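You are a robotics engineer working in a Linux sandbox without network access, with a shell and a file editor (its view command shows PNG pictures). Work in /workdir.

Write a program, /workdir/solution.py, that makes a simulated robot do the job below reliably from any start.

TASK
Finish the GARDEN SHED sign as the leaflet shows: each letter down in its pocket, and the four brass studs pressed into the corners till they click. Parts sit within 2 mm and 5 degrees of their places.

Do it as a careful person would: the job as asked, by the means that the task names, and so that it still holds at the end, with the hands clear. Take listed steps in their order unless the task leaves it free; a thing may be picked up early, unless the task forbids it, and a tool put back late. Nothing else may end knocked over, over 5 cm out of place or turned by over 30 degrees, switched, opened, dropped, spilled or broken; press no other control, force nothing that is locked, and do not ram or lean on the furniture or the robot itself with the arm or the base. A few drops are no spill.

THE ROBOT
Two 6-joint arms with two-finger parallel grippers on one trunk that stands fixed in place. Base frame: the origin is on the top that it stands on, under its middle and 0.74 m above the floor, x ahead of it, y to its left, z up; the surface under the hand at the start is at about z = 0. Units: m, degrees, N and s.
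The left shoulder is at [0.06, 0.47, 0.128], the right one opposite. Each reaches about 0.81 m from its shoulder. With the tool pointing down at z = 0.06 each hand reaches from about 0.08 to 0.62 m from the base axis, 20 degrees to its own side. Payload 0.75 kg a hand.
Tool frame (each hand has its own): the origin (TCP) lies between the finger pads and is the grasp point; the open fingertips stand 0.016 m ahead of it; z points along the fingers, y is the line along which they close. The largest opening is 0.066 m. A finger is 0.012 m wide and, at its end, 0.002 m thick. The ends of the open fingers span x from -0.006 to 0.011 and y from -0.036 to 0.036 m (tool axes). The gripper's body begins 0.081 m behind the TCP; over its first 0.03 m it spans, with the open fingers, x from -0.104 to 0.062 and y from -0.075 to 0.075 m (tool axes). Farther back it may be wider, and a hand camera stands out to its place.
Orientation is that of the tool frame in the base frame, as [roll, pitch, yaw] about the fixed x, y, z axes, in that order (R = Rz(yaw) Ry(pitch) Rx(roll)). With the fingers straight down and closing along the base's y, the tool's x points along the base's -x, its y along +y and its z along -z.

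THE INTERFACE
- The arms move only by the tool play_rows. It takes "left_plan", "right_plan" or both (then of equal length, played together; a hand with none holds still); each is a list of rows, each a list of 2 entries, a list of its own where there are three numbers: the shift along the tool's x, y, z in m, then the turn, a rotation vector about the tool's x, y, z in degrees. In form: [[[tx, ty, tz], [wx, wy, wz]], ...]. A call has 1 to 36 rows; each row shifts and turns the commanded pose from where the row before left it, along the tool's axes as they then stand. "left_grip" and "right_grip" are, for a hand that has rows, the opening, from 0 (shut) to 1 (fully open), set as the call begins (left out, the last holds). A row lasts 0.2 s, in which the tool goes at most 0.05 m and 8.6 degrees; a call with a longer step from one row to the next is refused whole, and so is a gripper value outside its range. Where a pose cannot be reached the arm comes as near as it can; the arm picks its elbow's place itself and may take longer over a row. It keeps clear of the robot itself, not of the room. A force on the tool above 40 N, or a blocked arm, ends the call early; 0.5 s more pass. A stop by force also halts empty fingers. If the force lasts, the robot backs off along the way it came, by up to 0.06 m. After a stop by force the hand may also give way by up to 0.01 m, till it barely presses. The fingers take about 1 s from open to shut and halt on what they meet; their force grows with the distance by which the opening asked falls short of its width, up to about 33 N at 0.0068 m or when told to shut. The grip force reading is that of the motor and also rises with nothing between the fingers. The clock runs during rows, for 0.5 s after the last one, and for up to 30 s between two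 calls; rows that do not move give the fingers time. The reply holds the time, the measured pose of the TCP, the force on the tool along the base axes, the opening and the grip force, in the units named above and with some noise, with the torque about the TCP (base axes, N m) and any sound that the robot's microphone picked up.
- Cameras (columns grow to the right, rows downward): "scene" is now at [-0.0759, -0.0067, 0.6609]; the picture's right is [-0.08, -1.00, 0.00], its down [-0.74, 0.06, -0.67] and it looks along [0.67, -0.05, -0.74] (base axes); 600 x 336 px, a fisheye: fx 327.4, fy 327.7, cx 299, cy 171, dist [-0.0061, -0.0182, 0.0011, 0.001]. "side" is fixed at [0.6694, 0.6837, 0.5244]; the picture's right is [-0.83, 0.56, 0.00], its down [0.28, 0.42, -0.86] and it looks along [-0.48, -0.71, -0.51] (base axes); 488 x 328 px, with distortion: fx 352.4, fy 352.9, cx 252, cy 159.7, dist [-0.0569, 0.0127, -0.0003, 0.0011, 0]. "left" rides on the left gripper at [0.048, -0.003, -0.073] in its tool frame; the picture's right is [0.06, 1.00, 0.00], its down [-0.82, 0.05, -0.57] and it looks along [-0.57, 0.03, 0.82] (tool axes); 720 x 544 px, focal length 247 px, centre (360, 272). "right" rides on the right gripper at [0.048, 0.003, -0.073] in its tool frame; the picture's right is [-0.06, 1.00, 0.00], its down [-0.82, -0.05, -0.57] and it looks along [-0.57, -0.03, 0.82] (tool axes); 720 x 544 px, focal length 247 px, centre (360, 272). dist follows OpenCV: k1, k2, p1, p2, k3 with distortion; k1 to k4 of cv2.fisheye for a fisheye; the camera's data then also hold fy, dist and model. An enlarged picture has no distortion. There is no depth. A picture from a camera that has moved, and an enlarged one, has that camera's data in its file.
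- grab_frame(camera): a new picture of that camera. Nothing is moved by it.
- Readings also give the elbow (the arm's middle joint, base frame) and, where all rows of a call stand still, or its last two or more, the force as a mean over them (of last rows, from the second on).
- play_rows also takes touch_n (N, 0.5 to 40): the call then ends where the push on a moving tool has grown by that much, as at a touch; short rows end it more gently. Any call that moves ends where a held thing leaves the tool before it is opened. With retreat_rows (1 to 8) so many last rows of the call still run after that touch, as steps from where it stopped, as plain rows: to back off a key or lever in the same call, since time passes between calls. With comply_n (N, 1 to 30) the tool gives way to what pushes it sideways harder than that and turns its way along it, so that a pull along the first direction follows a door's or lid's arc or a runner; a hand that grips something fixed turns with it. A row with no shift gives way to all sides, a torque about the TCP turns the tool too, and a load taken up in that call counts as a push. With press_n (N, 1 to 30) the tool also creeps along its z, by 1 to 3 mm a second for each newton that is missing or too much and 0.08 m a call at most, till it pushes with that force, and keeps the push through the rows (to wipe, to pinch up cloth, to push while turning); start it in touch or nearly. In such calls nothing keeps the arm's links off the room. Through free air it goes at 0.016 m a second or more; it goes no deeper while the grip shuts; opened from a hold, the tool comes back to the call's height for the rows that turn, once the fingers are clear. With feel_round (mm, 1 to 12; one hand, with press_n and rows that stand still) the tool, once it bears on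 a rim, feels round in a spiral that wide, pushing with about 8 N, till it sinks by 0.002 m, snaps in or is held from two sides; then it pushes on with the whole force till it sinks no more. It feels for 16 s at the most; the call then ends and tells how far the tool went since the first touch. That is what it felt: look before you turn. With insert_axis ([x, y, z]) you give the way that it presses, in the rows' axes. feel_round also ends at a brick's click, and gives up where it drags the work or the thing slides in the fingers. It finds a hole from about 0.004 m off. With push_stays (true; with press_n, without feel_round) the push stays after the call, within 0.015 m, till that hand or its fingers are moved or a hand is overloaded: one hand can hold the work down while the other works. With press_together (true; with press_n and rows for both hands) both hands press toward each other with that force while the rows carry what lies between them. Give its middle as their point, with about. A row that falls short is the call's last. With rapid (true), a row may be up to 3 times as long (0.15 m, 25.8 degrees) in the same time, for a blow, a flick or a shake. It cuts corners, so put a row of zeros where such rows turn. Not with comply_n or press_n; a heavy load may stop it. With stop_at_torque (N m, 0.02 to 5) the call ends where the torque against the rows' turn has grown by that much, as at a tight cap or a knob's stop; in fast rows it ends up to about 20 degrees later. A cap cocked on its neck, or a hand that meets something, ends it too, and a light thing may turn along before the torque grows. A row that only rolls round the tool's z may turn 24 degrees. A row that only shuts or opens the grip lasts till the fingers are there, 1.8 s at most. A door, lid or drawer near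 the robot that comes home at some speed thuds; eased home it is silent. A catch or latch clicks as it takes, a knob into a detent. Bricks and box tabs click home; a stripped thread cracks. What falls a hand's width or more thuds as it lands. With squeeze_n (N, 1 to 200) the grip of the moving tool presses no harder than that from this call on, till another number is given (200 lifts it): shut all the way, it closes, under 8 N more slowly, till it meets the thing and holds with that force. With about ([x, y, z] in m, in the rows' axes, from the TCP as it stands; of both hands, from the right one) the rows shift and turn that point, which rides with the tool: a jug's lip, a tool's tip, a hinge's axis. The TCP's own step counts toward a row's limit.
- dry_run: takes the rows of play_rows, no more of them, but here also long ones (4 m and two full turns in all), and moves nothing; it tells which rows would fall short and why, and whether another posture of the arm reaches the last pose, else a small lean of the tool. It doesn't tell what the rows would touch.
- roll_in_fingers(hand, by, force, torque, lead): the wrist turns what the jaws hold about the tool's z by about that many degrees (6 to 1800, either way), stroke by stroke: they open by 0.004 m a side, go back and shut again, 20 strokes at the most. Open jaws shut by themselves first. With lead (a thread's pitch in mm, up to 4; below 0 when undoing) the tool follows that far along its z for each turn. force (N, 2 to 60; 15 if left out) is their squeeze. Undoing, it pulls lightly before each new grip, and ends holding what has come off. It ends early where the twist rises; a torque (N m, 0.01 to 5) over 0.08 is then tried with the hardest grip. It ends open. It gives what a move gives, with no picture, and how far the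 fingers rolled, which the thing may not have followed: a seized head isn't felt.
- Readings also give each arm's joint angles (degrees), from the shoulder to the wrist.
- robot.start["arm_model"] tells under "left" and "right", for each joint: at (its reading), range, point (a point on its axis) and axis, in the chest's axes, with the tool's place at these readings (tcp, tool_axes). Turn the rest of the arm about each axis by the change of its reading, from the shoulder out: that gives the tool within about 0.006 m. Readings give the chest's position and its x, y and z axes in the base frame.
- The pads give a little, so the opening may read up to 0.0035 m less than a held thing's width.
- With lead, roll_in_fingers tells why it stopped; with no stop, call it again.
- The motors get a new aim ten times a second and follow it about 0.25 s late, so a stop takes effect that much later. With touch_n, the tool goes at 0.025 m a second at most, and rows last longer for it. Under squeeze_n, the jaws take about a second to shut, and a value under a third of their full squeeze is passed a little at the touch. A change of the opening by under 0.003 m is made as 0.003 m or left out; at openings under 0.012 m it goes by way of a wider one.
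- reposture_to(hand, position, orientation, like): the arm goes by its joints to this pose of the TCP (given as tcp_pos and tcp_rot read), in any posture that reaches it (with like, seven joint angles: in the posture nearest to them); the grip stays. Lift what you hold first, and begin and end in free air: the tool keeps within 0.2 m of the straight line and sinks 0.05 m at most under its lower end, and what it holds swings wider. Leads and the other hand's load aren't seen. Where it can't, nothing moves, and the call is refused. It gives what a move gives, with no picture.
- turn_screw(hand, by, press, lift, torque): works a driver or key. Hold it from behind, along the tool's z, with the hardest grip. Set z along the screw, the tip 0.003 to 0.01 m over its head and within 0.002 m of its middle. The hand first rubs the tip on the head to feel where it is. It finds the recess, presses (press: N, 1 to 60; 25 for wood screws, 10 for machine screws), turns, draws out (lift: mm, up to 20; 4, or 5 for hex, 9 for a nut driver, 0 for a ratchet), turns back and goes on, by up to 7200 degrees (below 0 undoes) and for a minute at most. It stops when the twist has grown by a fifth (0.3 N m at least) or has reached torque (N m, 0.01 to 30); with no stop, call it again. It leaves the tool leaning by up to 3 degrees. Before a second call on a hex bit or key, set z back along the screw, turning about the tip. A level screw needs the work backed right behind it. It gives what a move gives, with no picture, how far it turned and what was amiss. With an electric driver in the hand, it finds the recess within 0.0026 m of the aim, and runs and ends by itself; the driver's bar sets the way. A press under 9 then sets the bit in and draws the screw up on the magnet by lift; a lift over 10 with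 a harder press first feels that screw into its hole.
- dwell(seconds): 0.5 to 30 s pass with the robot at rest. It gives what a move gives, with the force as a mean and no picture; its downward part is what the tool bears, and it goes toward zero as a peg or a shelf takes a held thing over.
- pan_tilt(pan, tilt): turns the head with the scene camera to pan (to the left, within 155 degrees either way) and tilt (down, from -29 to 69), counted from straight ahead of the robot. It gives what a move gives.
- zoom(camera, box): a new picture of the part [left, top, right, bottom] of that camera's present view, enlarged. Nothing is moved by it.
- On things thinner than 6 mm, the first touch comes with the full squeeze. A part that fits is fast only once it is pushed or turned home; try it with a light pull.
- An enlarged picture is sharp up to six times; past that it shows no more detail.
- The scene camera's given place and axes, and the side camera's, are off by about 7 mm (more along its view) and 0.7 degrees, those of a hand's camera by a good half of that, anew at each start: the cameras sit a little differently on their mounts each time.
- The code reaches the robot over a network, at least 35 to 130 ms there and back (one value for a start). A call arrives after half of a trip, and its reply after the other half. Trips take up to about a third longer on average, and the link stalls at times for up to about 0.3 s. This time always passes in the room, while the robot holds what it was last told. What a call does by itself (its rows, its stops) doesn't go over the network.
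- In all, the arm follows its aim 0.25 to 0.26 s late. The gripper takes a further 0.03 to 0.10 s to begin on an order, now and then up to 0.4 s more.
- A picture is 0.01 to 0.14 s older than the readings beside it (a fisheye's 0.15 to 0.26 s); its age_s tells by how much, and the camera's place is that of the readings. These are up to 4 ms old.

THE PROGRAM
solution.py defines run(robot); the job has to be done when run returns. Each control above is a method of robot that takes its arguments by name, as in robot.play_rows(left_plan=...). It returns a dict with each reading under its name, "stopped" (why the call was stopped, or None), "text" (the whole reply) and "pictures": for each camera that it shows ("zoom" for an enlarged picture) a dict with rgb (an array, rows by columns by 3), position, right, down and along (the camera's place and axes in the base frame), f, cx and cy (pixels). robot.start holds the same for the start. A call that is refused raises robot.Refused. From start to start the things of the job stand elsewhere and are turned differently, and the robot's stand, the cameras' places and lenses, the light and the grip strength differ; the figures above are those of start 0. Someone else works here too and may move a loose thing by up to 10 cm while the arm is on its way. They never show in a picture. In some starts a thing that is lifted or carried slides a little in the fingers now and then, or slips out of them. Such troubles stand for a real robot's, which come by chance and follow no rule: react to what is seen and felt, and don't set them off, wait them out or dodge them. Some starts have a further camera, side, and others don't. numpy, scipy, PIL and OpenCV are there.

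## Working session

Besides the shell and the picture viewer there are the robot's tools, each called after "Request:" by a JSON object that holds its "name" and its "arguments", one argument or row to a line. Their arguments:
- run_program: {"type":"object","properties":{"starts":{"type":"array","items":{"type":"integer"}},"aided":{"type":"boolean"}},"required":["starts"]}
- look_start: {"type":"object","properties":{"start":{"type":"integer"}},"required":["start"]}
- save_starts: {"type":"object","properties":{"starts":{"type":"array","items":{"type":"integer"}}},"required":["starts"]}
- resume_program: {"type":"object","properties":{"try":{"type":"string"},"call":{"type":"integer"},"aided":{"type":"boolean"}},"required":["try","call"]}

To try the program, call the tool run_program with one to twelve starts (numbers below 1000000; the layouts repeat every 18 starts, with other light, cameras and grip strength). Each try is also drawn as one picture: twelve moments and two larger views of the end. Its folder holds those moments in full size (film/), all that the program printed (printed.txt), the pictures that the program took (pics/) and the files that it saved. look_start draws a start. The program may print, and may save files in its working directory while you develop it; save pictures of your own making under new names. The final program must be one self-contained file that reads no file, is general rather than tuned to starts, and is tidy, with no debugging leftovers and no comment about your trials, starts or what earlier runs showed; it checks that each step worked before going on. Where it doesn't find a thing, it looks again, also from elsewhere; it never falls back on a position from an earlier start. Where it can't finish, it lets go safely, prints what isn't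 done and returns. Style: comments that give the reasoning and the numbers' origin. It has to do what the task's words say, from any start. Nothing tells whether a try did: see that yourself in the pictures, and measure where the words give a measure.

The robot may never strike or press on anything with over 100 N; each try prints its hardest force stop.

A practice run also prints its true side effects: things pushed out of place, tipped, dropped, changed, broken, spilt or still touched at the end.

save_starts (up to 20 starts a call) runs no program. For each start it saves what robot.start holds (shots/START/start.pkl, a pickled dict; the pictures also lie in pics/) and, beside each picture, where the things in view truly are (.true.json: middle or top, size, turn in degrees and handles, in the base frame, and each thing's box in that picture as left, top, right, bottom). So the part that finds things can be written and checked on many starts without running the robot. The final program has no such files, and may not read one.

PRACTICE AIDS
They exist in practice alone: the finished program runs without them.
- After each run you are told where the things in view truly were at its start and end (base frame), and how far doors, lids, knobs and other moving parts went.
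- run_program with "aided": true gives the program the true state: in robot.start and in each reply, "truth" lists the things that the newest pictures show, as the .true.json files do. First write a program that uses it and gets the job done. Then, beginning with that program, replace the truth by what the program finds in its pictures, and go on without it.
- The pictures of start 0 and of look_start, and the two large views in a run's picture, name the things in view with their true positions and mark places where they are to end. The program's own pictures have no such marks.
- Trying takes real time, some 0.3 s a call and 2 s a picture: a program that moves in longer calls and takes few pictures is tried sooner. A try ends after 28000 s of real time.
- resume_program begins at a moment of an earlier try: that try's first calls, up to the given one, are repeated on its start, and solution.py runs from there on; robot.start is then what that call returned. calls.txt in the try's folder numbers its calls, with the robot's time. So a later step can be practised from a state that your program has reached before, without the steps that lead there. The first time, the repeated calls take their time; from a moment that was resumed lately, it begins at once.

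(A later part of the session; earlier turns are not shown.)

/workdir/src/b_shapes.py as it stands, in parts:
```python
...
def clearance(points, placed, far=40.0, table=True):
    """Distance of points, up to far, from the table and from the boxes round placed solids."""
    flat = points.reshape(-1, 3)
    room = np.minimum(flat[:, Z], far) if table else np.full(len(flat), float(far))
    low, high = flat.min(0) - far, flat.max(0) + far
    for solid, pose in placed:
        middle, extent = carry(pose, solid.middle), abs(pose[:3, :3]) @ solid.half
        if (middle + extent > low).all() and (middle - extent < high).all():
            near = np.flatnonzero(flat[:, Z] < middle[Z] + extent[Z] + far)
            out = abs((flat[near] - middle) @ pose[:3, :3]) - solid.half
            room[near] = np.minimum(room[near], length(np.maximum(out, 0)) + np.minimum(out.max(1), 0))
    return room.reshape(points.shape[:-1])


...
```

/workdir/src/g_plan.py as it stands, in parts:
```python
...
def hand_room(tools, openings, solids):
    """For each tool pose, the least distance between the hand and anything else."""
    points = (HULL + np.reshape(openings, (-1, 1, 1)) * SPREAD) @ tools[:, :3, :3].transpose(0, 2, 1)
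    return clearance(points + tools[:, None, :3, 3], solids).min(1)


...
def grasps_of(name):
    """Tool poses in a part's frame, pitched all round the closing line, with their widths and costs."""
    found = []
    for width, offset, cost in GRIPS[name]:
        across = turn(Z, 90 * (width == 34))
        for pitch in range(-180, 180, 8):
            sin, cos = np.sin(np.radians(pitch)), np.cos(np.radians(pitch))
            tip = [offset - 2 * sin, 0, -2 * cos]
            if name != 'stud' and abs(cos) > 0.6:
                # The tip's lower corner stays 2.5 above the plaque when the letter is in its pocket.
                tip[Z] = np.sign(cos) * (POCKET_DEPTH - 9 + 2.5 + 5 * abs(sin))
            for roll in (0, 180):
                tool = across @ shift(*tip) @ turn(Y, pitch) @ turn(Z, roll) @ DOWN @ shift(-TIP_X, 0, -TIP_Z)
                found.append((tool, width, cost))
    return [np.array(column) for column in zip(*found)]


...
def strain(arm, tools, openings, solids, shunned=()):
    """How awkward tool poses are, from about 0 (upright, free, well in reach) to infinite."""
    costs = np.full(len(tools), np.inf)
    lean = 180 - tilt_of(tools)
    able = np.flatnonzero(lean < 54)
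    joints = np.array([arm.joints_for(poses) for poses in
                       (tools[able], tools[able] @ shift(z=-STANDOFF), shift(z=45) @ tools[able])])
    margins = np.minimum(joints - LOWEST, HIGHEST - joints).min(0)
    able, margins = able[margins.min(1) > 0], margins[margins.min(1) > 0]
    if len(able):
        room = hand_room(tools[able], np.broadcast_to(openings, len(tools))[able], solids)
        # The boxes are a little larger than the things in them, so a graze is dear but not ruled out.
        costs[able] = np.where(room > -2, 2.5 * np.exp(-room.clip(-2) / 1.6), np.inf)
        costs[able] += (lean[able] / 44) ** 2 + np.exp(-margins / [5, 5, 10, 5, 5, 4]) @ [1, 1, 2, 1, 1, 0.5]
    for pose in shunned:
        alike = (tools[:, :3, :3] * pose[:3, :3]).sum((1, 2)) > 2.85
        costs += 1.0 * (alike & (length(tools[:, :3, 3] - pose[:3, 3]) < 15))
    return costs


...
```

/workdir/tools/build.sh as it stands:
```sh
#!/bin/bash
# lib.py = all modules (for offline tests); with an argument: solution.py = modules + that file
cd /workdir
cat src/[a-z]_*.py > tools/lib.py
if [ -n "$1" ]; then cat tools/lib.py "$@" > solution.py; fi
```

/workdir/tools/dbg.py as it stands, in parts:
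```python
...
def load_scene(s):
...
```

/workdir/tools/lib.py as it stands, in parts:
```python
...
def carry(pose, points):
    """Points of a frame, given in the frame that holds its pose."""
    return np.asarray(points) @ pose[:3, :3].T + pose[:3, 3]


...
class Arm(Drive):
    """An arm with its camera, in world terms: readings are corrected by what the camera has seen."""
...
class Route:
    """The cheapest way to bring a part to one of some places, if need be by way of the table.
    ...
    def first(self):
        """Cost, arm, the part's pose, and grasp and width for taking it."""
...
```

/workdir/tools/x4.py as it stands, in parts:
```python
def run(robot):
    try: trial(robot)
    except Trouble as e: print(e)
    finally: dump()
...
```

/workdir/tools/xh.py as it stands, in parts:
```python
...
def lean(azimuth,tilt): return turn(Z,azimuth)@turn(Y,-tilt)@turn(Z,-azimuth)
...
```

```bash
kill -- -$(cat /tmp/bash_jobs.1000/91ec231e6d6c/pid); cd /workdir && cat > tools/t3.py <<'EOF'
from dbg import *
import cProfile,pstats
arms=[Arm(FakeRobot,h) for h in('left','right')]
sc=load_scene(18)
def go():
    for n,ks in(('N',[5]),('stud',[10,11,12,13])):
        p=[p for p in sc.parts if p.name==n][0];t0=time.time();r=Route(sc,arms,p,ks,[]);t1=time.time();r.first();print(n,t1-t0,time.time()-t1)
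cProfile.run('go()','/tmp/prof');pstats.Stats('/tmp/prof').sort_stats('tottime').print_stats(8)
EOF
python tools/t3.py | tail -22
```

```text
N 0.02261519432067871 0.014360427856445312
stud 0.42946553230285645 2.4237375259399414
Sat Jan  2 21:39:23 2027    /tmp/prof

         26950 function calls in 2.890 seconds

   Ordered by: internal time
   List reduced from 131 to 8 due to restriction <8>

   ncalls  tottime  percall  cumtime  percall filename:lineno(function)
     1438    1.615    0.001    1.615    0.001 {method 'reduce' of 'numpy.ufunc' objects}
       19    0.905    0.048    2.669    0.140 /workdir/tools/lib.py:182(clearance)
       18    0.094    0.005    2.764    0.154 /workdir/tools/lib.py:1095(hand_room)
      194    0.024    0.000    0.024    0.000 {method 'nonzero' of 'numpy.ndarray' objects}
       18    0.022    0.001    2.864    0.159 /workdir/tools/lib.py:1148(strain)
      844    0.021    0.000    0.027    0.000 /workdir/tools/lib.py:19(turn)
      943    0.020    0.000    0.020    0.000 {built-in method builtins.abs}
```

```bash
cd /workdir && python - <<'EOF'
p='/workdir/src/b_shapes.py';s=open(p).read()
a=s.index("    flat = points.reshape(-1, 3)\n");b=s.index("    return room.reshape")
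s=s[:a]+'''    flat = np.ascontiguousarray(points.reshape(-1, 3).T)
    room = np.minimum(flat[Z], far) if table else np.full(flat.shape[1], float(far))
    low, high = flat.min(1), flat.max(1)
    for solid, pose in placed:
        middle, extent = carry(pose, solid.middle), abs(pose[:3, :3]) @ solid.half + far
        if (middle + extent > low).all() and (middle - extent < high).all():
            near = np.flatnonzero(flat[Z] < middle[Z] + extent[Z])
            for axis in (X, Y):
                near = near[abs(flat[axis, near] - middle[axis]) < extent[axis]]
            out = abs(pose[:3, :3].T @ (flat[:, near] - middle[:, None])) - solid.half[:, None]
            room[near] = np.minimum(room[near], np.linalg.norm(out.clip(0), axis=0) + np.minimum(out.max(0), 0))
'''+s[b:]
open(p,'w').write(s)
p='/workdir/src/g_plan.py';s=open(p).read()
s=s.replace("return clearance(points + tools[:, None, :3, 3], solids).min(1)","return clearance(points + tools[:, None, :3, 3], solids, 14).min(1)")
s=s.replace("for pitch in range(-180, 180, 8):","for pitch in np.arange(-180, 180, 7.5):")
s=s.replace("(lean[able] / 44) ** 2","(lean[able] / 70) ** 2 + (lean[able] / 44) ** 4")
open(p,'w').write(s)
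EOF
tools/build.sh; export OPENBLAS_NUM_THREADS=1; python tools/t3.py | tail -16;  (timeout 500 python tools/t2.py 18 19 20 21 22 23 24 25 26 > /tmp/p1.txt 2>&1 &  timeout 500 python tools/t2.py 27 28 29 30 31 32 33 34 35 > /tmp/p2.txt 2>&1; wait); cat /tmp/p1.txt /tmp/p2.txt
```

```text
         36319 function calls in 1.369 seconds

   Ordered by: internal time
   List reduced from 132 to 8 due to restriction <8>

   ncalls  tottime  percall  cumtime  percall filename:lineno(function)
       29    0.370    0.013    0.628    0.022 /workdir/tools/lib.py:182(clearance)
       27    0.327    0.012    0.973    0.036 /workdir/tools/lib.py:1097(hand_room)
       29    0.123    0.004    0.123    0.004 {built-in method numpy.ascontiguousarray}
     2126    0.092    0.000    0.092    0.000 {method 'reduce' of 'numpy.ufunc' objects}
       84    0.071    0.001    0.179    0.002 /workdir/tools/lib.py:900(inverse)
       28    0.068    0.002    1.308    0.047 /workdir/tools/lib.py:1150(strain)
      262    0.065    0.000    0.065    0.000 {method 'nonzero' of 'numpy.ndarray' objects}
      966    0.064    0.000    0.072    0.000 /workdir/tools/lib.py:19(turn)


18 6s n=20 A0[0.7] l34:8/9>8 | G0[0.7] r46:22/9>22 | R0[0.9] l46:15/10>15 | N43[2.6] l46:20/10>22 r34:0/10>0 | D0[0.2] r46:8/9>8 | E31[1.1] r46:32/4>8 | H34[0.4] r34:18/9>22 | S0[0.2] r46:8/10>8 | E0[0.5] l46:22/9>22 | D0[1.0] l46:30/9>30 | stud0[0.8] r18:0/2>0 | stud90[4.9] l18:21/1>28 l18:26/5>22 | stud180[8.5] r18:30/3>52 r18:15/6>21 r18:25/5>22 | stud180[8.5] l18:30/3>52 l18:15/6>21 l18:25/5>22
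19 2s n=16 A0[0.3] l34:8/10>8 | G0[0.1] r46:0/10>0 | R0[0.8] l34:8/10>8 | N0[0.4] l34:15/10>15 | D0[0.2] r46:8/9>8 | E0[0.6] r46:15/9>15 | H0[0.1] r34:0/9>0 | S0[0.1] r46:0/10>0 | E0[1.6] l34:22/10>22 | D0[2.1] l34:30/10>30 | stud0[0.6] r18:8/3>8 | stud0[0.8] r18:0/2>0 | stud0[2.0] l18:8/1>8 | stud180[7.9] l18:37/3>44 l18:15/6>21 r18:26/5>22
20 7s n=22 A0[0.4] l34:15/10>15 | G40[0.4] r46:18/11>22 | R33[3.0] l46:23/8>22 r46:0/10>0 | N40[0.6] r34:25/14>15 | D0[0.1] r46:0/10>0 | E0[0.1] r46:8/10>8 | H90[3.4] r46:23/14>28 r34:0/10>0 | S0[0.2] r46:8/10>8 | E0[2.0] l46:0/10>0 r46:0/10>0 | D0[1.9] l46:0/10>0 r46:0/10>0 | stud0[0.8] r18:0/2>0 | stud90[3.1] l18:15/6>21 r18:26/5>22 | stud0[3.3] l18:0/2>0 r18:0/8>0 | stud180[7.9] r18:37/3>44 l18:15/6>21 r18:26/5>22
21 5s n=20 A0[0.2] l34:8/10>8 | G0[1.9] r34:0/9>0 l46:0/10>0 | R32[1.3] l46:33/5>8 | N0[2.1] l46:30/9>30e41 | D0[0.5] l46:15/10>15 | E0[0.5] r46:15/9>15 | H0[0.5] r34:15/10>15 | S0[0.7] r46:22/11>22 | E0[0.3] l46:15/10>15 | D0[0.2] r46:8/9>8 | stud0[0.8] l18:0/2>0 | stud90[3.1] l18:22/5>13 l18:26/5>22 | stud180[8.4] r18:30/4>52 r18:15/6>21 r18:25/5>22 | stud180[8.4] r18:30/4>52 r18:15/6>21 r18:25/5>22
22 4s n=17 A0[0.8] l34:15/10>15 | G89[3.3] r46:21/13>28 r46:15/10>15 | R0[1.1] l34:15/9>15 | N0[0.3] l34:15/9>15 | D0[0.7] l34:15/9>15 | E0[0.2] r46:0/10>0 | H0[0.3] r34:15/9>15 | S33[0.6] r46:23/11>22 | E0[0.1] l46:0/9>0 | D91[3.1] r46:23/12>28 l46:0/10>0 | stud0[0.8] r18:0/2>0 | stud0[0.8] l18:0/2>0 | stud0[1.4] l18:8/1>8 | stud90[3.1] r18:22/5>13 r18:26/5>22
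23 2s n=16 A0[0.3] l34:15/10>15 | G0[0.1] r46:0/10>0 | R0[0.9] l34:8/9>8 | N0[0.5] l34:22/10>22 | D0[0.1] r46:0/10>0 | E0[0.3] r46:8/10>8 | H0[0.1] r34:0/10>0 | S0[0.1] r46:0/9>0 | E0[1.8] l34:22/9>22 | D0[1.9] l34:0/10>0 r46:0/10>0 | stud0[0.8] r18:0/2>0 | stud48[0.9] l18:26/5>22 | stud0[3.2] l18:0/2>0 r18:0/8>0 | stud48[4.3] r18:29/-0>38
24 5s n=20 A0[0.6] l34:15/10>15 | G0[1.4] r46:22/9>22 | R46[1.3] l46:16/8>30 | N0[1.9] l34:0/10>0 r34:0/10>0 | D0[0.2] r46:8/9>8 | E32[0.6] r46:29/9>15 | H0[0.1] r34:8/10>8 | S0[0.2] r46:8/9>8 | E0[0.7] l46:22/10>22 | D0[1.4] l46:30/10>30 | stud0[0.8] r18:0/2>0 | stud48[3.2] r18:16/3>4 l18:25/5>22 | stud180[7.8] l18:38/3>44 l18:15/6>21 r18:25/5>22 | stud180[8.4] l18:30/4>52 l18:15/6>21 l18:25/5>22
25 5s n=19 A0[1.9] l34:0/10>0 r34:0/10>0 | G29[0.6] r46:29/5>0 | R31[2.5] l34:16/9>15 r46:0/10>0 | N33[0.4] l34:15/13>22 | D0[0.1] r46:0/10>0 | E0[0.1] r46:0/9>0 | H90[4.4] r46:7/14>42 r34:8/10>8 | S0[0.3] r46:8/9>8 | E0[0.3] l46:15/9>15 | D0[0.2] l46:8/9>8 | stud0[0.3] l18:8/5>8 | stud0[0.7] l18:15/7>15 | stud0[1.0] r18:0/2>0 | stud180[8.0] r18:37/3>44 r18:22/5>13 r18:18/6>30
26 4s n=17 A0[0.1] l34:0/9>0 | G0[0.2] r46:8/10>8 | R44[3.1] l46:6/8>17 l46:0/10>0 | N0[0.4] l34:15/9>15 | D0[0.3] l46:8/10>8 | E29[0.7] l46:29/5>8 | H0[0.1] r34:8/10>8 | S38[0.3] r46:16/12>22 | E0[0.3] r46:8/9>8 | D0[0.4] r46:15/10>15 | stud0[0.5] l18:8/3>8 | stud0[0.7] l18:8/3>8 | stud0[3.2] r18:22/0>22 | stud180[7.8] r18:38/3>44 r18:15/6>21 l18:25/5>22
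27 6s n=19 A0[0.8] l34:22/10>22 | G43[2.4] r46:20/10>22 l46:15/9>15 | R0[1.5] l46:22/9>22 | N0[2.0] l34:0/9>0 r34:0/10>0 | D0[0.2] r46:8/9>8 | E0[0.2] r46:8/10>8 | H0[0.2] r34:8/10>8 | S0[0.2] r46:8/10>8 | E0[0.9] l46:22/9>22 | D0[1.9] l46:30/9>30e41 | stud0[0.2] r18:0/6>0 | stud0[0.8] r18:0/2>0 | stud90[3.4] l18:18/3>21 l18:25/5>22 | stud180[8.4] l18:30/4>52 l18:15/6>21 l18:25/5>22
28 5s n=18 A0[0.1] l34:0/9>0 | G0[1.9] r34:0/9>0 l46:0/10>0 | R0[0.5] l46:0/10>0 | N0[0.7] l34:22/10>22 | D0[0.2] l46:8/10>8 | E0[0.2] r46:8/10>8 | H0[0.6] r46:15/9>15 | S0[0.6] r46:22/9>22 | E0[0.1] l46:0/10>0 | D0[0.1] r46:0/10>0 | stud0[0.9] r18:0/2>0 | stud90[3.1] l18:22/5>13 l18:26/5>22 | stud90[3.1] l18:15/6>21 r18:26/5>22 | stud90[4.6] r18:20/2>36 l18:26/5>22
29 6s n=19 A34[2.7] l34:29/11>15 l34:15/9>15 | G35[1.8] r34:5/10>30 | R0[0.8] l46:15/9>15 | N0[1.9] l34:0/10>0 r34:0/10>0 | D0[0.1] r46:0/9>0 | E0[0.3] r46:0/10>0 | H0[0.1] r34:0/9>0 | S0[0.2] r46:8/9>8 | E0[0.5] l46:22/9>22 | D0[1.3] l46:30/10>30 | stud0[0.8] r18:0/2>0 | stud180[7.8] l18:38/3>44 l18:15/6>21 r18:26/5>22 | stud180[7.8] r18:37/3>44 r18:15/6>21 l18:25/5>22 | stud90[inf] INF
30 5s n=19 A0[2.2] l34:30/9>30e40 | G90[3.1] r46:23/13>28 r46:0/10>0 | R0[2.4] l34:0/10>0 r46:8/10>8 | N0[0.3] l34:15/10>15 | D0[0.1] r46:0/9>0 | E0[0.1] r46:0/9>0 | H0[0.3] r34:8/10>8 | S0[0.2] r46:8/10>8 | E0[0.3] l46:8/10>8 | D0[0.2] l46:8/10>8 | stud0[0.4] l18:8/4>8 | stud0[0.8] r18:0/2>0 | stud90[3.1] l18:15/6>21 r18:25/5>22 | stud180[8.0] r18:38/3>44 r18:22/5>13 r18:25/5>22
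31 5s n=17 A90[4.3] l46:22/12>28 l34:15/9>15 | G0[1.0] r46:22/9>22 | R44[0.8] l46:22/11>22 | N0[1.9] l34:0/10>0 r34:0/10>0 | D0[0.1] r46:8/10>8 | E0[0.1] r46:0/10>0 | H0[0.2] r34:8/10>8 | S41[0.4] r46:19/14>22 | E0[0.6] l46:22/9>22 | D0[1.1] l46:30/9>30 | stud0[0.8] r18:8/2>8 | stud0[0.8] l18:0/2>0 | stud0[1.1] r18:8/2>8 | stud90[3.9] l18:10/4>36 l18:25/5>22
32 5s n=19 A0[1.9] l34:0/10>0 r34:0/10>0 | G0[0.2] r46:8/10>8 | R0[2.4] l34:8/10>8 r46:0/10>0 | N0[0.4] l34:15/10>15 | D0[0.1] r46:0/9>0 | E0[0.2] r46:8/9>8 | H0[0.2] r34:8/9>8 | S35[0.5] r46:27/10>15 | E0[0.4] l46:15/9>15 | D0[0.3] l46:8/10>8 | stud0[0.2] r18:0/8>0 | stud0[0.4] r18:8/4>8 | stud0[3.3] l18:0/2>0 r18:0/8>0 | stud180[7.9] l18:38/3>44 l18:15/6>21 r18:25/5>22
33 7s n=20 A0[0.2] l34:8/10>8 | G0[0.7] r34:15/9>15 | R91[11.2] l46:14/-0>1 l46:15/1>35 l46:0/10>0 | N0[0.5] l34:15/10>15 | D0[0.1] l46:0/9>0 | E0[0.2] l46:8/9>8 | H0[0.1] r34:8/10>8 | S45[1.8] r46:8/12>37 | E0[0.2] r46:0/10>0 | D0[0.1] r46:0/9>0 | stud0[0.9] r18:0/2>0 | stud48[4.0] l18:22/1>45 | stud180[7.8] l18:38/3>44 l18:22/5>13 r18:26/5>22 | stud180[8.0] r18:38/3>44 r18:15/6>21 l18:25/5>22
34 7s n=22 A49[3.4] l46:11/10>17 r34:8/9>8 | G91[3.1] r46:23/12>28 r46:0/10>0 | R90[5.3] l46:15/1>35 r46:8/10>8 | N0[0.3] l34:15/9>15 | D0[0.1] r46:0/9>0 | E0[0.2] r46:0/9>0 | H0[0.1] r34:8/9>8 | S0[0.2] r46:8/10>8 | E0[0.2] l46:8/10>8 | D0[0.1] l46:0/10>0 | stud48[1.0] r18:26/4>22 | stud90[3.1] l18:22/5>13 r18:26/5>22 | stud180[7.8] l18:38/3>44 l18:22/5>13 r18:26/5>22 | stud180[8.1] r18:37/3>44 r18:15/6>21 r18:25/5>22
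35 3s n=17 A0[1.5] l34:30/9>30 | G0[0.1] r46:0/9>0 | R91[4.5] l46:24/3>28 r46:0/10>0 | N0[0.5] l34:15/9>15 | D30[1.2] r34:17/13>15 | E0[0.2] r46:8/10>8 | H0[0.1] r34:0/9>0 | S27[1.3] r46:35/5>22 | E0[0.3] l46:15/9>15 | D0[0.2] l46:8/9>8 | stud0[0.3] l18:8/8>8 | stud0[0.8] r18:0/2>0 | stud48[1.1] l18:26/5>22 | stud180[8.5] r18:30/4>52 r18:15/6>21 r18:26/5>22
```

```bash
cd /workdir && ls src tools runs && wc -l src/*.py && cat src/a_base.py src/b_shapes.py
```

```text
runs:
002_start0
003_start0
004_start1
005_start0
006_start18
006_start19
006_start20
006_start21
006_start22
006_start23
006_start24
006_start25
006_start26
007_start27
007_start28
007_start29
007_start30
007_start31
007_start32
007_start33
007_start34
007_start35
008_start36
008_start37
008_start38
009_start36
010_start36
010_start37
010_start38
011_start36
011_start37
011_start38

src:
a_base.py
b_shapes.py
c_vision.py
d_recognise.py
e_scene.py
f_arm.py
g_plan.py

tools:
a1.py
a2.py
a3.py
a4.py
a5.py
build.sh
dbg.py
lib.py
m1.py
shapefit.py
show.py
t.py
t2.py
t3.py
truth.py
x1.py
x2.py
x3.py
x4.py
xh.py
xlib.py
   89 src/a_base.py
  214 src/b_shapes.py
  213 src/c_vision.py
  153 src/d_recognise.py
  209 src/e_scene.py
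  194 src/f_arm.py
  183 src/g_plan.py
 1255 total
"""Finish the GARDEN SHED sign: ten letters into their pockets, then four studs into the corners.

Lengths are in mm and angles in degrees throughout; poses are 4x4 matrices.
"""
import cv2
import numpy as np
from scipy.optimize import least_squares
from scipy.spatial.transform import Rotation

X, Y, Z = 0, 1, 2


class Trouble(Exception):
    """A step did not work; the job looks again and tries anew."""


# ---------------------------------------------------------------- geometry

def turn(axis, degrees):
    """Pose(s) turned about a coordinate axis."""
    a = np.radians(degrees)
    i, j = (axis + 1) % 3, (axis + 2) % 3
    pose = np.zeros(np.shape(a) + (4, 4)) + np.eye(4)
    pose[..., i, i] = pose[..., j, j] = np.cos(a)
    pose[..., j, i] = np.sin(a)
    pose[..., i, j] = -np.sin(a)
    return pose


def shift(x=0.0, y=0.0, z=0.0):
    pose = np.eye(4)
    pose[:3, 3] = x, y, z
    return pose


def frame(axes, origin):
    pose = shift(*origin)
    pose[:3, :3] = axes
    return pose


inv = np.linalg.inv


def carry(pose, points):
    """Points of a frame, given in the frame that holds its pose."""
    return np.asarray(points) @ pose[:3, :3].T + pose[:3, 3]


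def nudge(pose, step):
    """The pose shifted by step[:3] and turned about its own origin by step[3:], in outer axes."""
    spin = Rotation.from_rotvec(step[3:], degrees=True).as_matrix()
    return frame(spin @ pose[:3, :3], pose[:3, 3] + step[:3])


def gap(start, end):
    """The step that nudges start onto end."""
    spin = Rotation.from_matrix(end[:3, :3] @ start[:3, :3].T).as_rotvec(degrees=True)
    return np.r_[end[:3, 3] - start[:3, 3], spin]


def length(vectors):
    return np.linalg.norm(vectors, axis=-1)


def unit(vectors):
    return vectors / (length(vectors)[..., None] + 1e-12)


def tilt_of(pose):
    """Angle of a frame's z axis from straight up."""
    return np.degrees(np.arccos(np.clip(pose[..., 2, 2], -1, 1)))


def heading(vector):
    return np.degrees(np.arctan2(vector[..., 1], vector[..., 0]))


def aligned(start, end):
    """The smallest turn that takes one direction into another."""
    axis = np.cross(start, end)
    angle = np.arctan2(length(axis), np.dot(start, end))
    return frame(Rotation.from_rotvec(unit(axis + [1e-9, 0, 0]) * angle).as_matrix(), (0, 0, 0))


# Tool pointing down and closing along the base's y.
DOWN = turn(Y, 180)


# ---------------------------------------------------------------- shapes

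def cap_triangles(loops):
    """Triangles that fill flat outlines (holes included), cut into strips at every corner's y."""
    a = np.vstack(loops)
    b = np.vstack([np.roll(loop, -1, 0) for loop in loops])
    levels = np.unique(a[:, Y].round(6))
    triangles = []
    for low, high in zip(levels, levels[1:]):
        cut = (a[:, Y] - (low + high) / 2) * (b[:, Y] - (low + high) / 2) < 0
        slope = (b - a)[cut] / (b - a)[cut, Y, None]
        p, q = (a[cut] + slope * (y - a[cut, Y, None]) for y in (low, high))
        order = np.argsort(p[:, X] + q[:, X])
        for i, j in zip(order[::2], order[1::2]):
            triangles += [(p[i], p[j], q[j]), (p[i], q[j], q[i])]
    return np.array(triangles)


def along(starts, ends, spacing):
    """Evenly spread points on line pieces, with the index of the piece of each."""
    counts = np.diff(np.round(np.cumsum(length(ends - starts)) / spacing), prepend=0).astype(int)
    index = np.repeat(np.arange(len(counts)), counts)
    share = np.concatenate([(np.arange(n) + 0.5) / max(n, 1) for n in counts])
    return starts[index] + share[:, None] * (ends - starts)[index], index


class Solid:
    """A body made of walls between level rings; each wall is an array [ring, corner, xyz].

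    Rings run anticlockwise (clockwise round a hole) and are listed from the bottom up.
    """

    def __init__(self, walls, spacing):
        walls = [np.asarray(wall, float) for wall in walls]
        triangles = [cap_triangles([wall[end] for wall in walls]) for end in (0, -1)]
        lines = []
        for wall in walls:
            ahead = np.roll(wall, -1, 1)
            normal = unit(np.cross(ahead[1:] - wall[:-1], wall[1:] - ahead[:-1]))
            up = np.zeros_like(wall[:1]) + [0, 0, 1]
            capped = np.concatenate([-up, normal, up])
            lines += [(wall, ahead, capped[:-1], capped[1:]),
                      (wall[:-1], wall[1:], np.roll(normal, 1, 1), normal)]
            triangles += [np.stack([wall[:-1], ahead[:-1], ahead[1:]], 2).reshape(-1, 3, 3),
                          np.stack([wall[:-1], ahead[1:], wall[1:]], 2).reshape(-1, 3, 3)]
        starts, ends, one, other = (np.vstack([line[k].reshape(-1, 3) for line in lines]) for k in range(4))
        self.points, index = along(starts, ends, spacing)
        self.tangents = unit(ends - starts)[index]
        self.faces = np.stack([one, other])[:, index]
        # A fold of over 40 degrees shows as an edge even where it is not on the outline.
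        self.sharp = (one * other).sum(1)[index] < np.cos(np.radians(40))
        triangles = np.vstack(triangles)
        sides = triangles[:, 1:] - triangles[:, :1]
        self.triangles = triangles[length(np.cross(sides[:, 0], sides[:, 1])) > 1e-6]
        self.corners = np.vstack([wall.reshape(-1, 3) for wall in walls])
        self.radius = length(self.corners).max()
        self.middle = (self.corners.max(0) + self.corners.min(0)) / 2
        self.half = np.ptp(self.corners, axis=0) / 2

    def hides(self, points, eye):
        """Which points lie behind the body as seen from the eye (all in the body's frame)."""
        rays = self.triangles - eye
        rays = rays[np.linalg.det(rays) < -1e-3] if len(rays) > 200 else rays[abs(np.linalg.det(rays)) > 1e-3]
        shares = inv(rays.transpose(0, 2, 1)) @ (points - eye).T
        beyond = 1 + 0.2 / length(points - eye)
        return ((shares.min(1) > 1e-7) & (shares.sum(1) > beyond)).any(0)

    def edges(self, eye):
        """Points and directions of the edges seen from the eye, and their colour cues (none)."""
        front = ((eye - self.points) * self.faces).sum(2) > 0
        seen = np.flatnonzero((front[0] != front[1]) | (self.sharp & front[0]))
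        seen = seen[~self.hides(self.points[seen], eye)]
        return self.points[seen], self.tangents[seen], np.zeros((len(seen), 3))


def prism(loops, bottom, top, spacing):
    return Solid([[np.c_[loop, np.full(len(loop), z)] for z in (bottom, top)] for loop in loops], spacing)


def circle(radius, corners=24):
    a = np.arange(corners) * 2 * np.pi / corners
    return radius * np.c_[np.cos(a), np.sin(a)]


def rectangle(half_x, half_y):
    return np.array([(-1, -1), (1, -1), (1, 1), (-1, 1)]) * [half_x, half_y]


def block(half_x, half_y, bottom, top):
    return prism([rectangle(half_x, half_y)], bottom, top, 6.0)


def clearance(points, placed, far=40.0, table=True):
    """Distance of points, up to far, from the table and from the boxes round placed solids."""
    flat = np.ascontiguousarray(points.reshape(-1, 3).T)
    room = np.minimum(flat[Z], far) if table else np.full(flat.shape[1], float(far))
    low, high = flat.min(1), flat.max(1)
    for solid, pose in placed:
        middle, extent = carry(pose, solid.middle), abs(pose[:3, :3]) @ solid.half + far
        if (middle + extent > low).all() and (middle - extent < high).all():
            near = np.flatnonzero(flat[Z] < middle[Z] + extent[Z])
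            for axis in (X, Y):
                near = near[abs(flat[axis, near] - middle[axis]) < extent[axis]]
            out = abs(pose[:3, :3].T @ (flat[:, near] - middle[:, None])) - solid.half[:, None]
            room[near] = np.minimum(room[near], np.linalg.norm(out.clip(0), axis=0) + np.minimum(out.max(0), 0))
    return room.reshape(points.shape[:-1])


def underside(name, pose):
    """How far a part turned like this reaches below its origin."""
    return -(pose[..., 2, :3] @ SHAPES[name].corners.T).min(-1)


# Letters are 34 x 46 x 18 with strokes 9 wide; outlines as measured in close pictures.
OUTLINES = {
    'A': [[(0, 0), (9, 0), (9, 13), (25, 13), (25, 0), (34, 0), (34, 36), (24, 46), (10, 46), (0, 36)],
          [(9, 22), (9, 33), (13, 37), (21, 37), (25, 33), (25, 22)]],
    'D': [[(0, 0), (24, 0), (34, 10), (34, 36), (24, 46), (0, 46)],
          [(9, 9), (9, 37), (21, 37), (25, 33), (25, 13), (21, 9)]],
    'E': [[(0, 0), (34, 0), (34, 9), (9, 9), (9, 18.5), (27, 18.5), (27, 27.5), (9, 27.5), (9, 37),
           (34, 37), (34, 46), (0, 46)]],
    'G': [[(7, 0), (27, 0), (34, 7), (34, 26), (17, 26), (17, 18), (25, 18), (25, 9), (9, 9), (9, 37),
           (34, 37), (34, 42), (30, 46), (7, 46), (0, 39), (0, 7)]],
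    'H': [[(0, 0), (9, 0), (9, 18.5), (25, 18.5), (25, 0), (34, 0), (34, 46), (25, 46), (25, 27.5),
           (9, 27.5), (9, 46), (0, 46)]],
    'N': [[(0, 0), (9, 0), (9, 29), (25, 0), (34, 0), (34, 46), (25, 46), (25, 17), (9, 46), (0, 46)]],
    'R': [[(0, 0), (9, 0), (9, 17), (16, 17), (24, 0), (34, 0), (26, 18), (34, 24), (34, 39), (27, 46), (0, 46)],
          [(9, 26), (9, 37), (25, 37), (25, 26)]],
    'S': [[(4, 0), (27, 0), (34, 7), (34, 22), (28.5, 27.5), (9, 27.5), (9, 37), (34, 37), (34, 42), (30, 46),
           (7, 46), (0, 39), (0, 24), (5.5, 18.5), (25, 18.5), (25, 9), (0, 9), (0, 4)]],
}
OUTLINES = {name: [np.subtract(loop, (17.0, 23.0)) for loop in loops] for name, loops in OUTLINES.items()}
# Half turns after which a letter is the same, and those after which it shows its back but looks the same.
SAME = {name: turn(Z, np.array([0, 180] if name in 'HNS' else [0])) for name in OUTLINES}
FLIPS = {'A': turn(Y, 180), 'H': turn(Y, 180), 'D': turn(X, 180), 'E': turn(X, 180)}
LOOKALIKES = {name: [*same, *(same @ FLIPS[name] if name in FLIPS else [])] for name, same in SAME.items()}
SAME['stud'] = turn(Z, np.arange(0, 360, 10))

# The stud as (radius, height) from the tip of its peg to the top of its dome; its origin is
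# the middle of the head's straight part, where the fingers take it.
STUD_PROFILE = [(3, -10.5), (4, -9.5), (4, -4), (9, -4), (9, 3.9), (8.15, 5.8), (6.25, 7.2), (3, 8)]

SHAPES = {name: prism(loops, -9, 9, 2.0) for name, loops in OUTLINES.items()}
SHAPES['stud'] = Solid([[np.c_[circle(r, 32), np.full(32, z)] for r, z in STUD_PROFILE]], 1.0)
BOARD = block(130, 80, -17, 0)

# The plaque's origin is the middle of its top face; x runs along the text, y up the sign.
PLAQUE_TOP, BOARD_TOP = 27.0, 17.0
POCKET_DEPTH, POCKET_PLAY = 7.0, 0.35
POCKETS = [(name, shift(43 * (i - (len(word) - 1) / 2), y))
           for word, y in (('GARDEN', 24), ('SHED', -48)) for i, name in enumerate(word)]
HOLES = [shift(x, y) for y in (52, -74) for x in (-148, 148)]
HOLE_RADIUS = 4.25


class Plaque(Solid):
    """Known by the borders between its green face and what is redder: pockets, holes, gold line."""

    def __init__(self):
        arch = [(90 * np.cos(a), 72 + 22 * np.sin(a)) for a in np.linspace(0, np.pi, 9)]
        outline = np.array([(-168, -94), (168, -94), (168, 72), *arch, (-168, 72)])
        super().__init__([[np.c_[outline, np.full(len(outline), z)] for z in (-PLAQUE_TOP, 0)]], 4.0)
        lines = []  # start, end, spacing, outward offset; the green lies to the right
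        for name, place in POCKETS:
            for loop in OUTLINES[name]:
                lines.append((loop + place[:2, 3], np.roll(loop, -1, 0) + place[:2, 3], 3.0, POCKET_PLAY))
        for place in HOLES:
            loop = circle(HOLE_RADIUS + 0.03) + place[:2, 3]
            lines.append((loop, np.roll(loop, -1, 0), 1.0, 0))
        # The gold line runs 4.0 to 5.9 in from the rim; only its straight stretches are used.
        a = np.array([(-161, -94), (168, -87), (161, 72), (-95, 72), (-168, 65)], float)
        b = np.array([(161, -94), (168, 65), (95, 72), (-161, 72), (-168, -87)], float)
        lines += [(a, b, 3.0, -4.0), (b, a, 3.0, 5.9)]
        marks, directions = [], []
        for starts, ends, spacing, offset in lines:
            points, index = along(starts, ends, spacing)
            tangents = unit(ends - starts)[index]
            marks.append(points + offset * tangents[:, ::-1] * [1, -1])
            directions.append(tangents)
        self.marks, self.directions = (np.pad(np.vstack(v), ((0, 0), (0, 1))) for v in (marks, directions))

    def edges(self, eye):
        return self.marks, self.directions, np.zeros_like(self.marks) + [-2.0, 2.0, 0]


PLAQUE = Plaque()
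# Its body and its arch, as things to keep clear of.
PLAQUE_BLOCKS = [(block(168, 83, -PLAQUE_TOP, 0), shift(y=-11)), (block(80, 11, -PLAQUE_TOP, 0), shift(y=83))]
# Where each part ends, in the plaque's frame, and how deep it is in by then.
PLACES = ([(name, place @ shift(z=9 - POCKET_DEPTH)) for name, place in POCKETS]
          + [('stud', place @ shift(z=4)) for place in HOLES])
DEPTHS = {name: POCKET_DEPTH for name in OUTLINES} | {'stud': 6.5}


def finger(side, rings, spacing):
    """One finger (side +1 or -1) from rings of (z, x from, x to, inner y, outer y), fingers shut."""
    wall = [[(x0, y0, z), (x1, y0, z), (x1, y1, z), (x0, y1, z)] for z, x0, x1, y0, y1 in rings]
    return Solid([np.array(wall)[:, ::side] * [1, side, 1]], spacing)


# Fingers in the tool frame, measured in the hand cameras' pictures: the wedge at the end exactly,
# the whole finger with 1 mm to spare, as something that hides what lies behind it.
TIP_Z, TIP_X = 16.0, 3.3
TIP_RINGS = [(-20, -14.65, 15.35, 3.6, 18.1), (TIP_Z, -1.7, 8.3, 0, 1.5)]
FINGER_RINGS = [(-70, -34, 34, 6, 30), (-44, -24.5, 33, 5, 30), (-36, -21.5, 19.5, 4.4, 26.5),
                (TIP_Z + 1, -2.2, 9, -0.8, 2)]
TIPS = {side: finger(side, TIP_RINGS, 1.0) for side in (1, -1)}
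FINGERS = {side: finger(side, FINGER_RINGS, 4.0) for side in (1, -1)}
WIDEST = 66.0


def jaws(shapes, opening, tool=np.eye(4)):
    return [(solid, tool @ shift(y=side * opening / 2)) for side, solid in shapes.items()]
```

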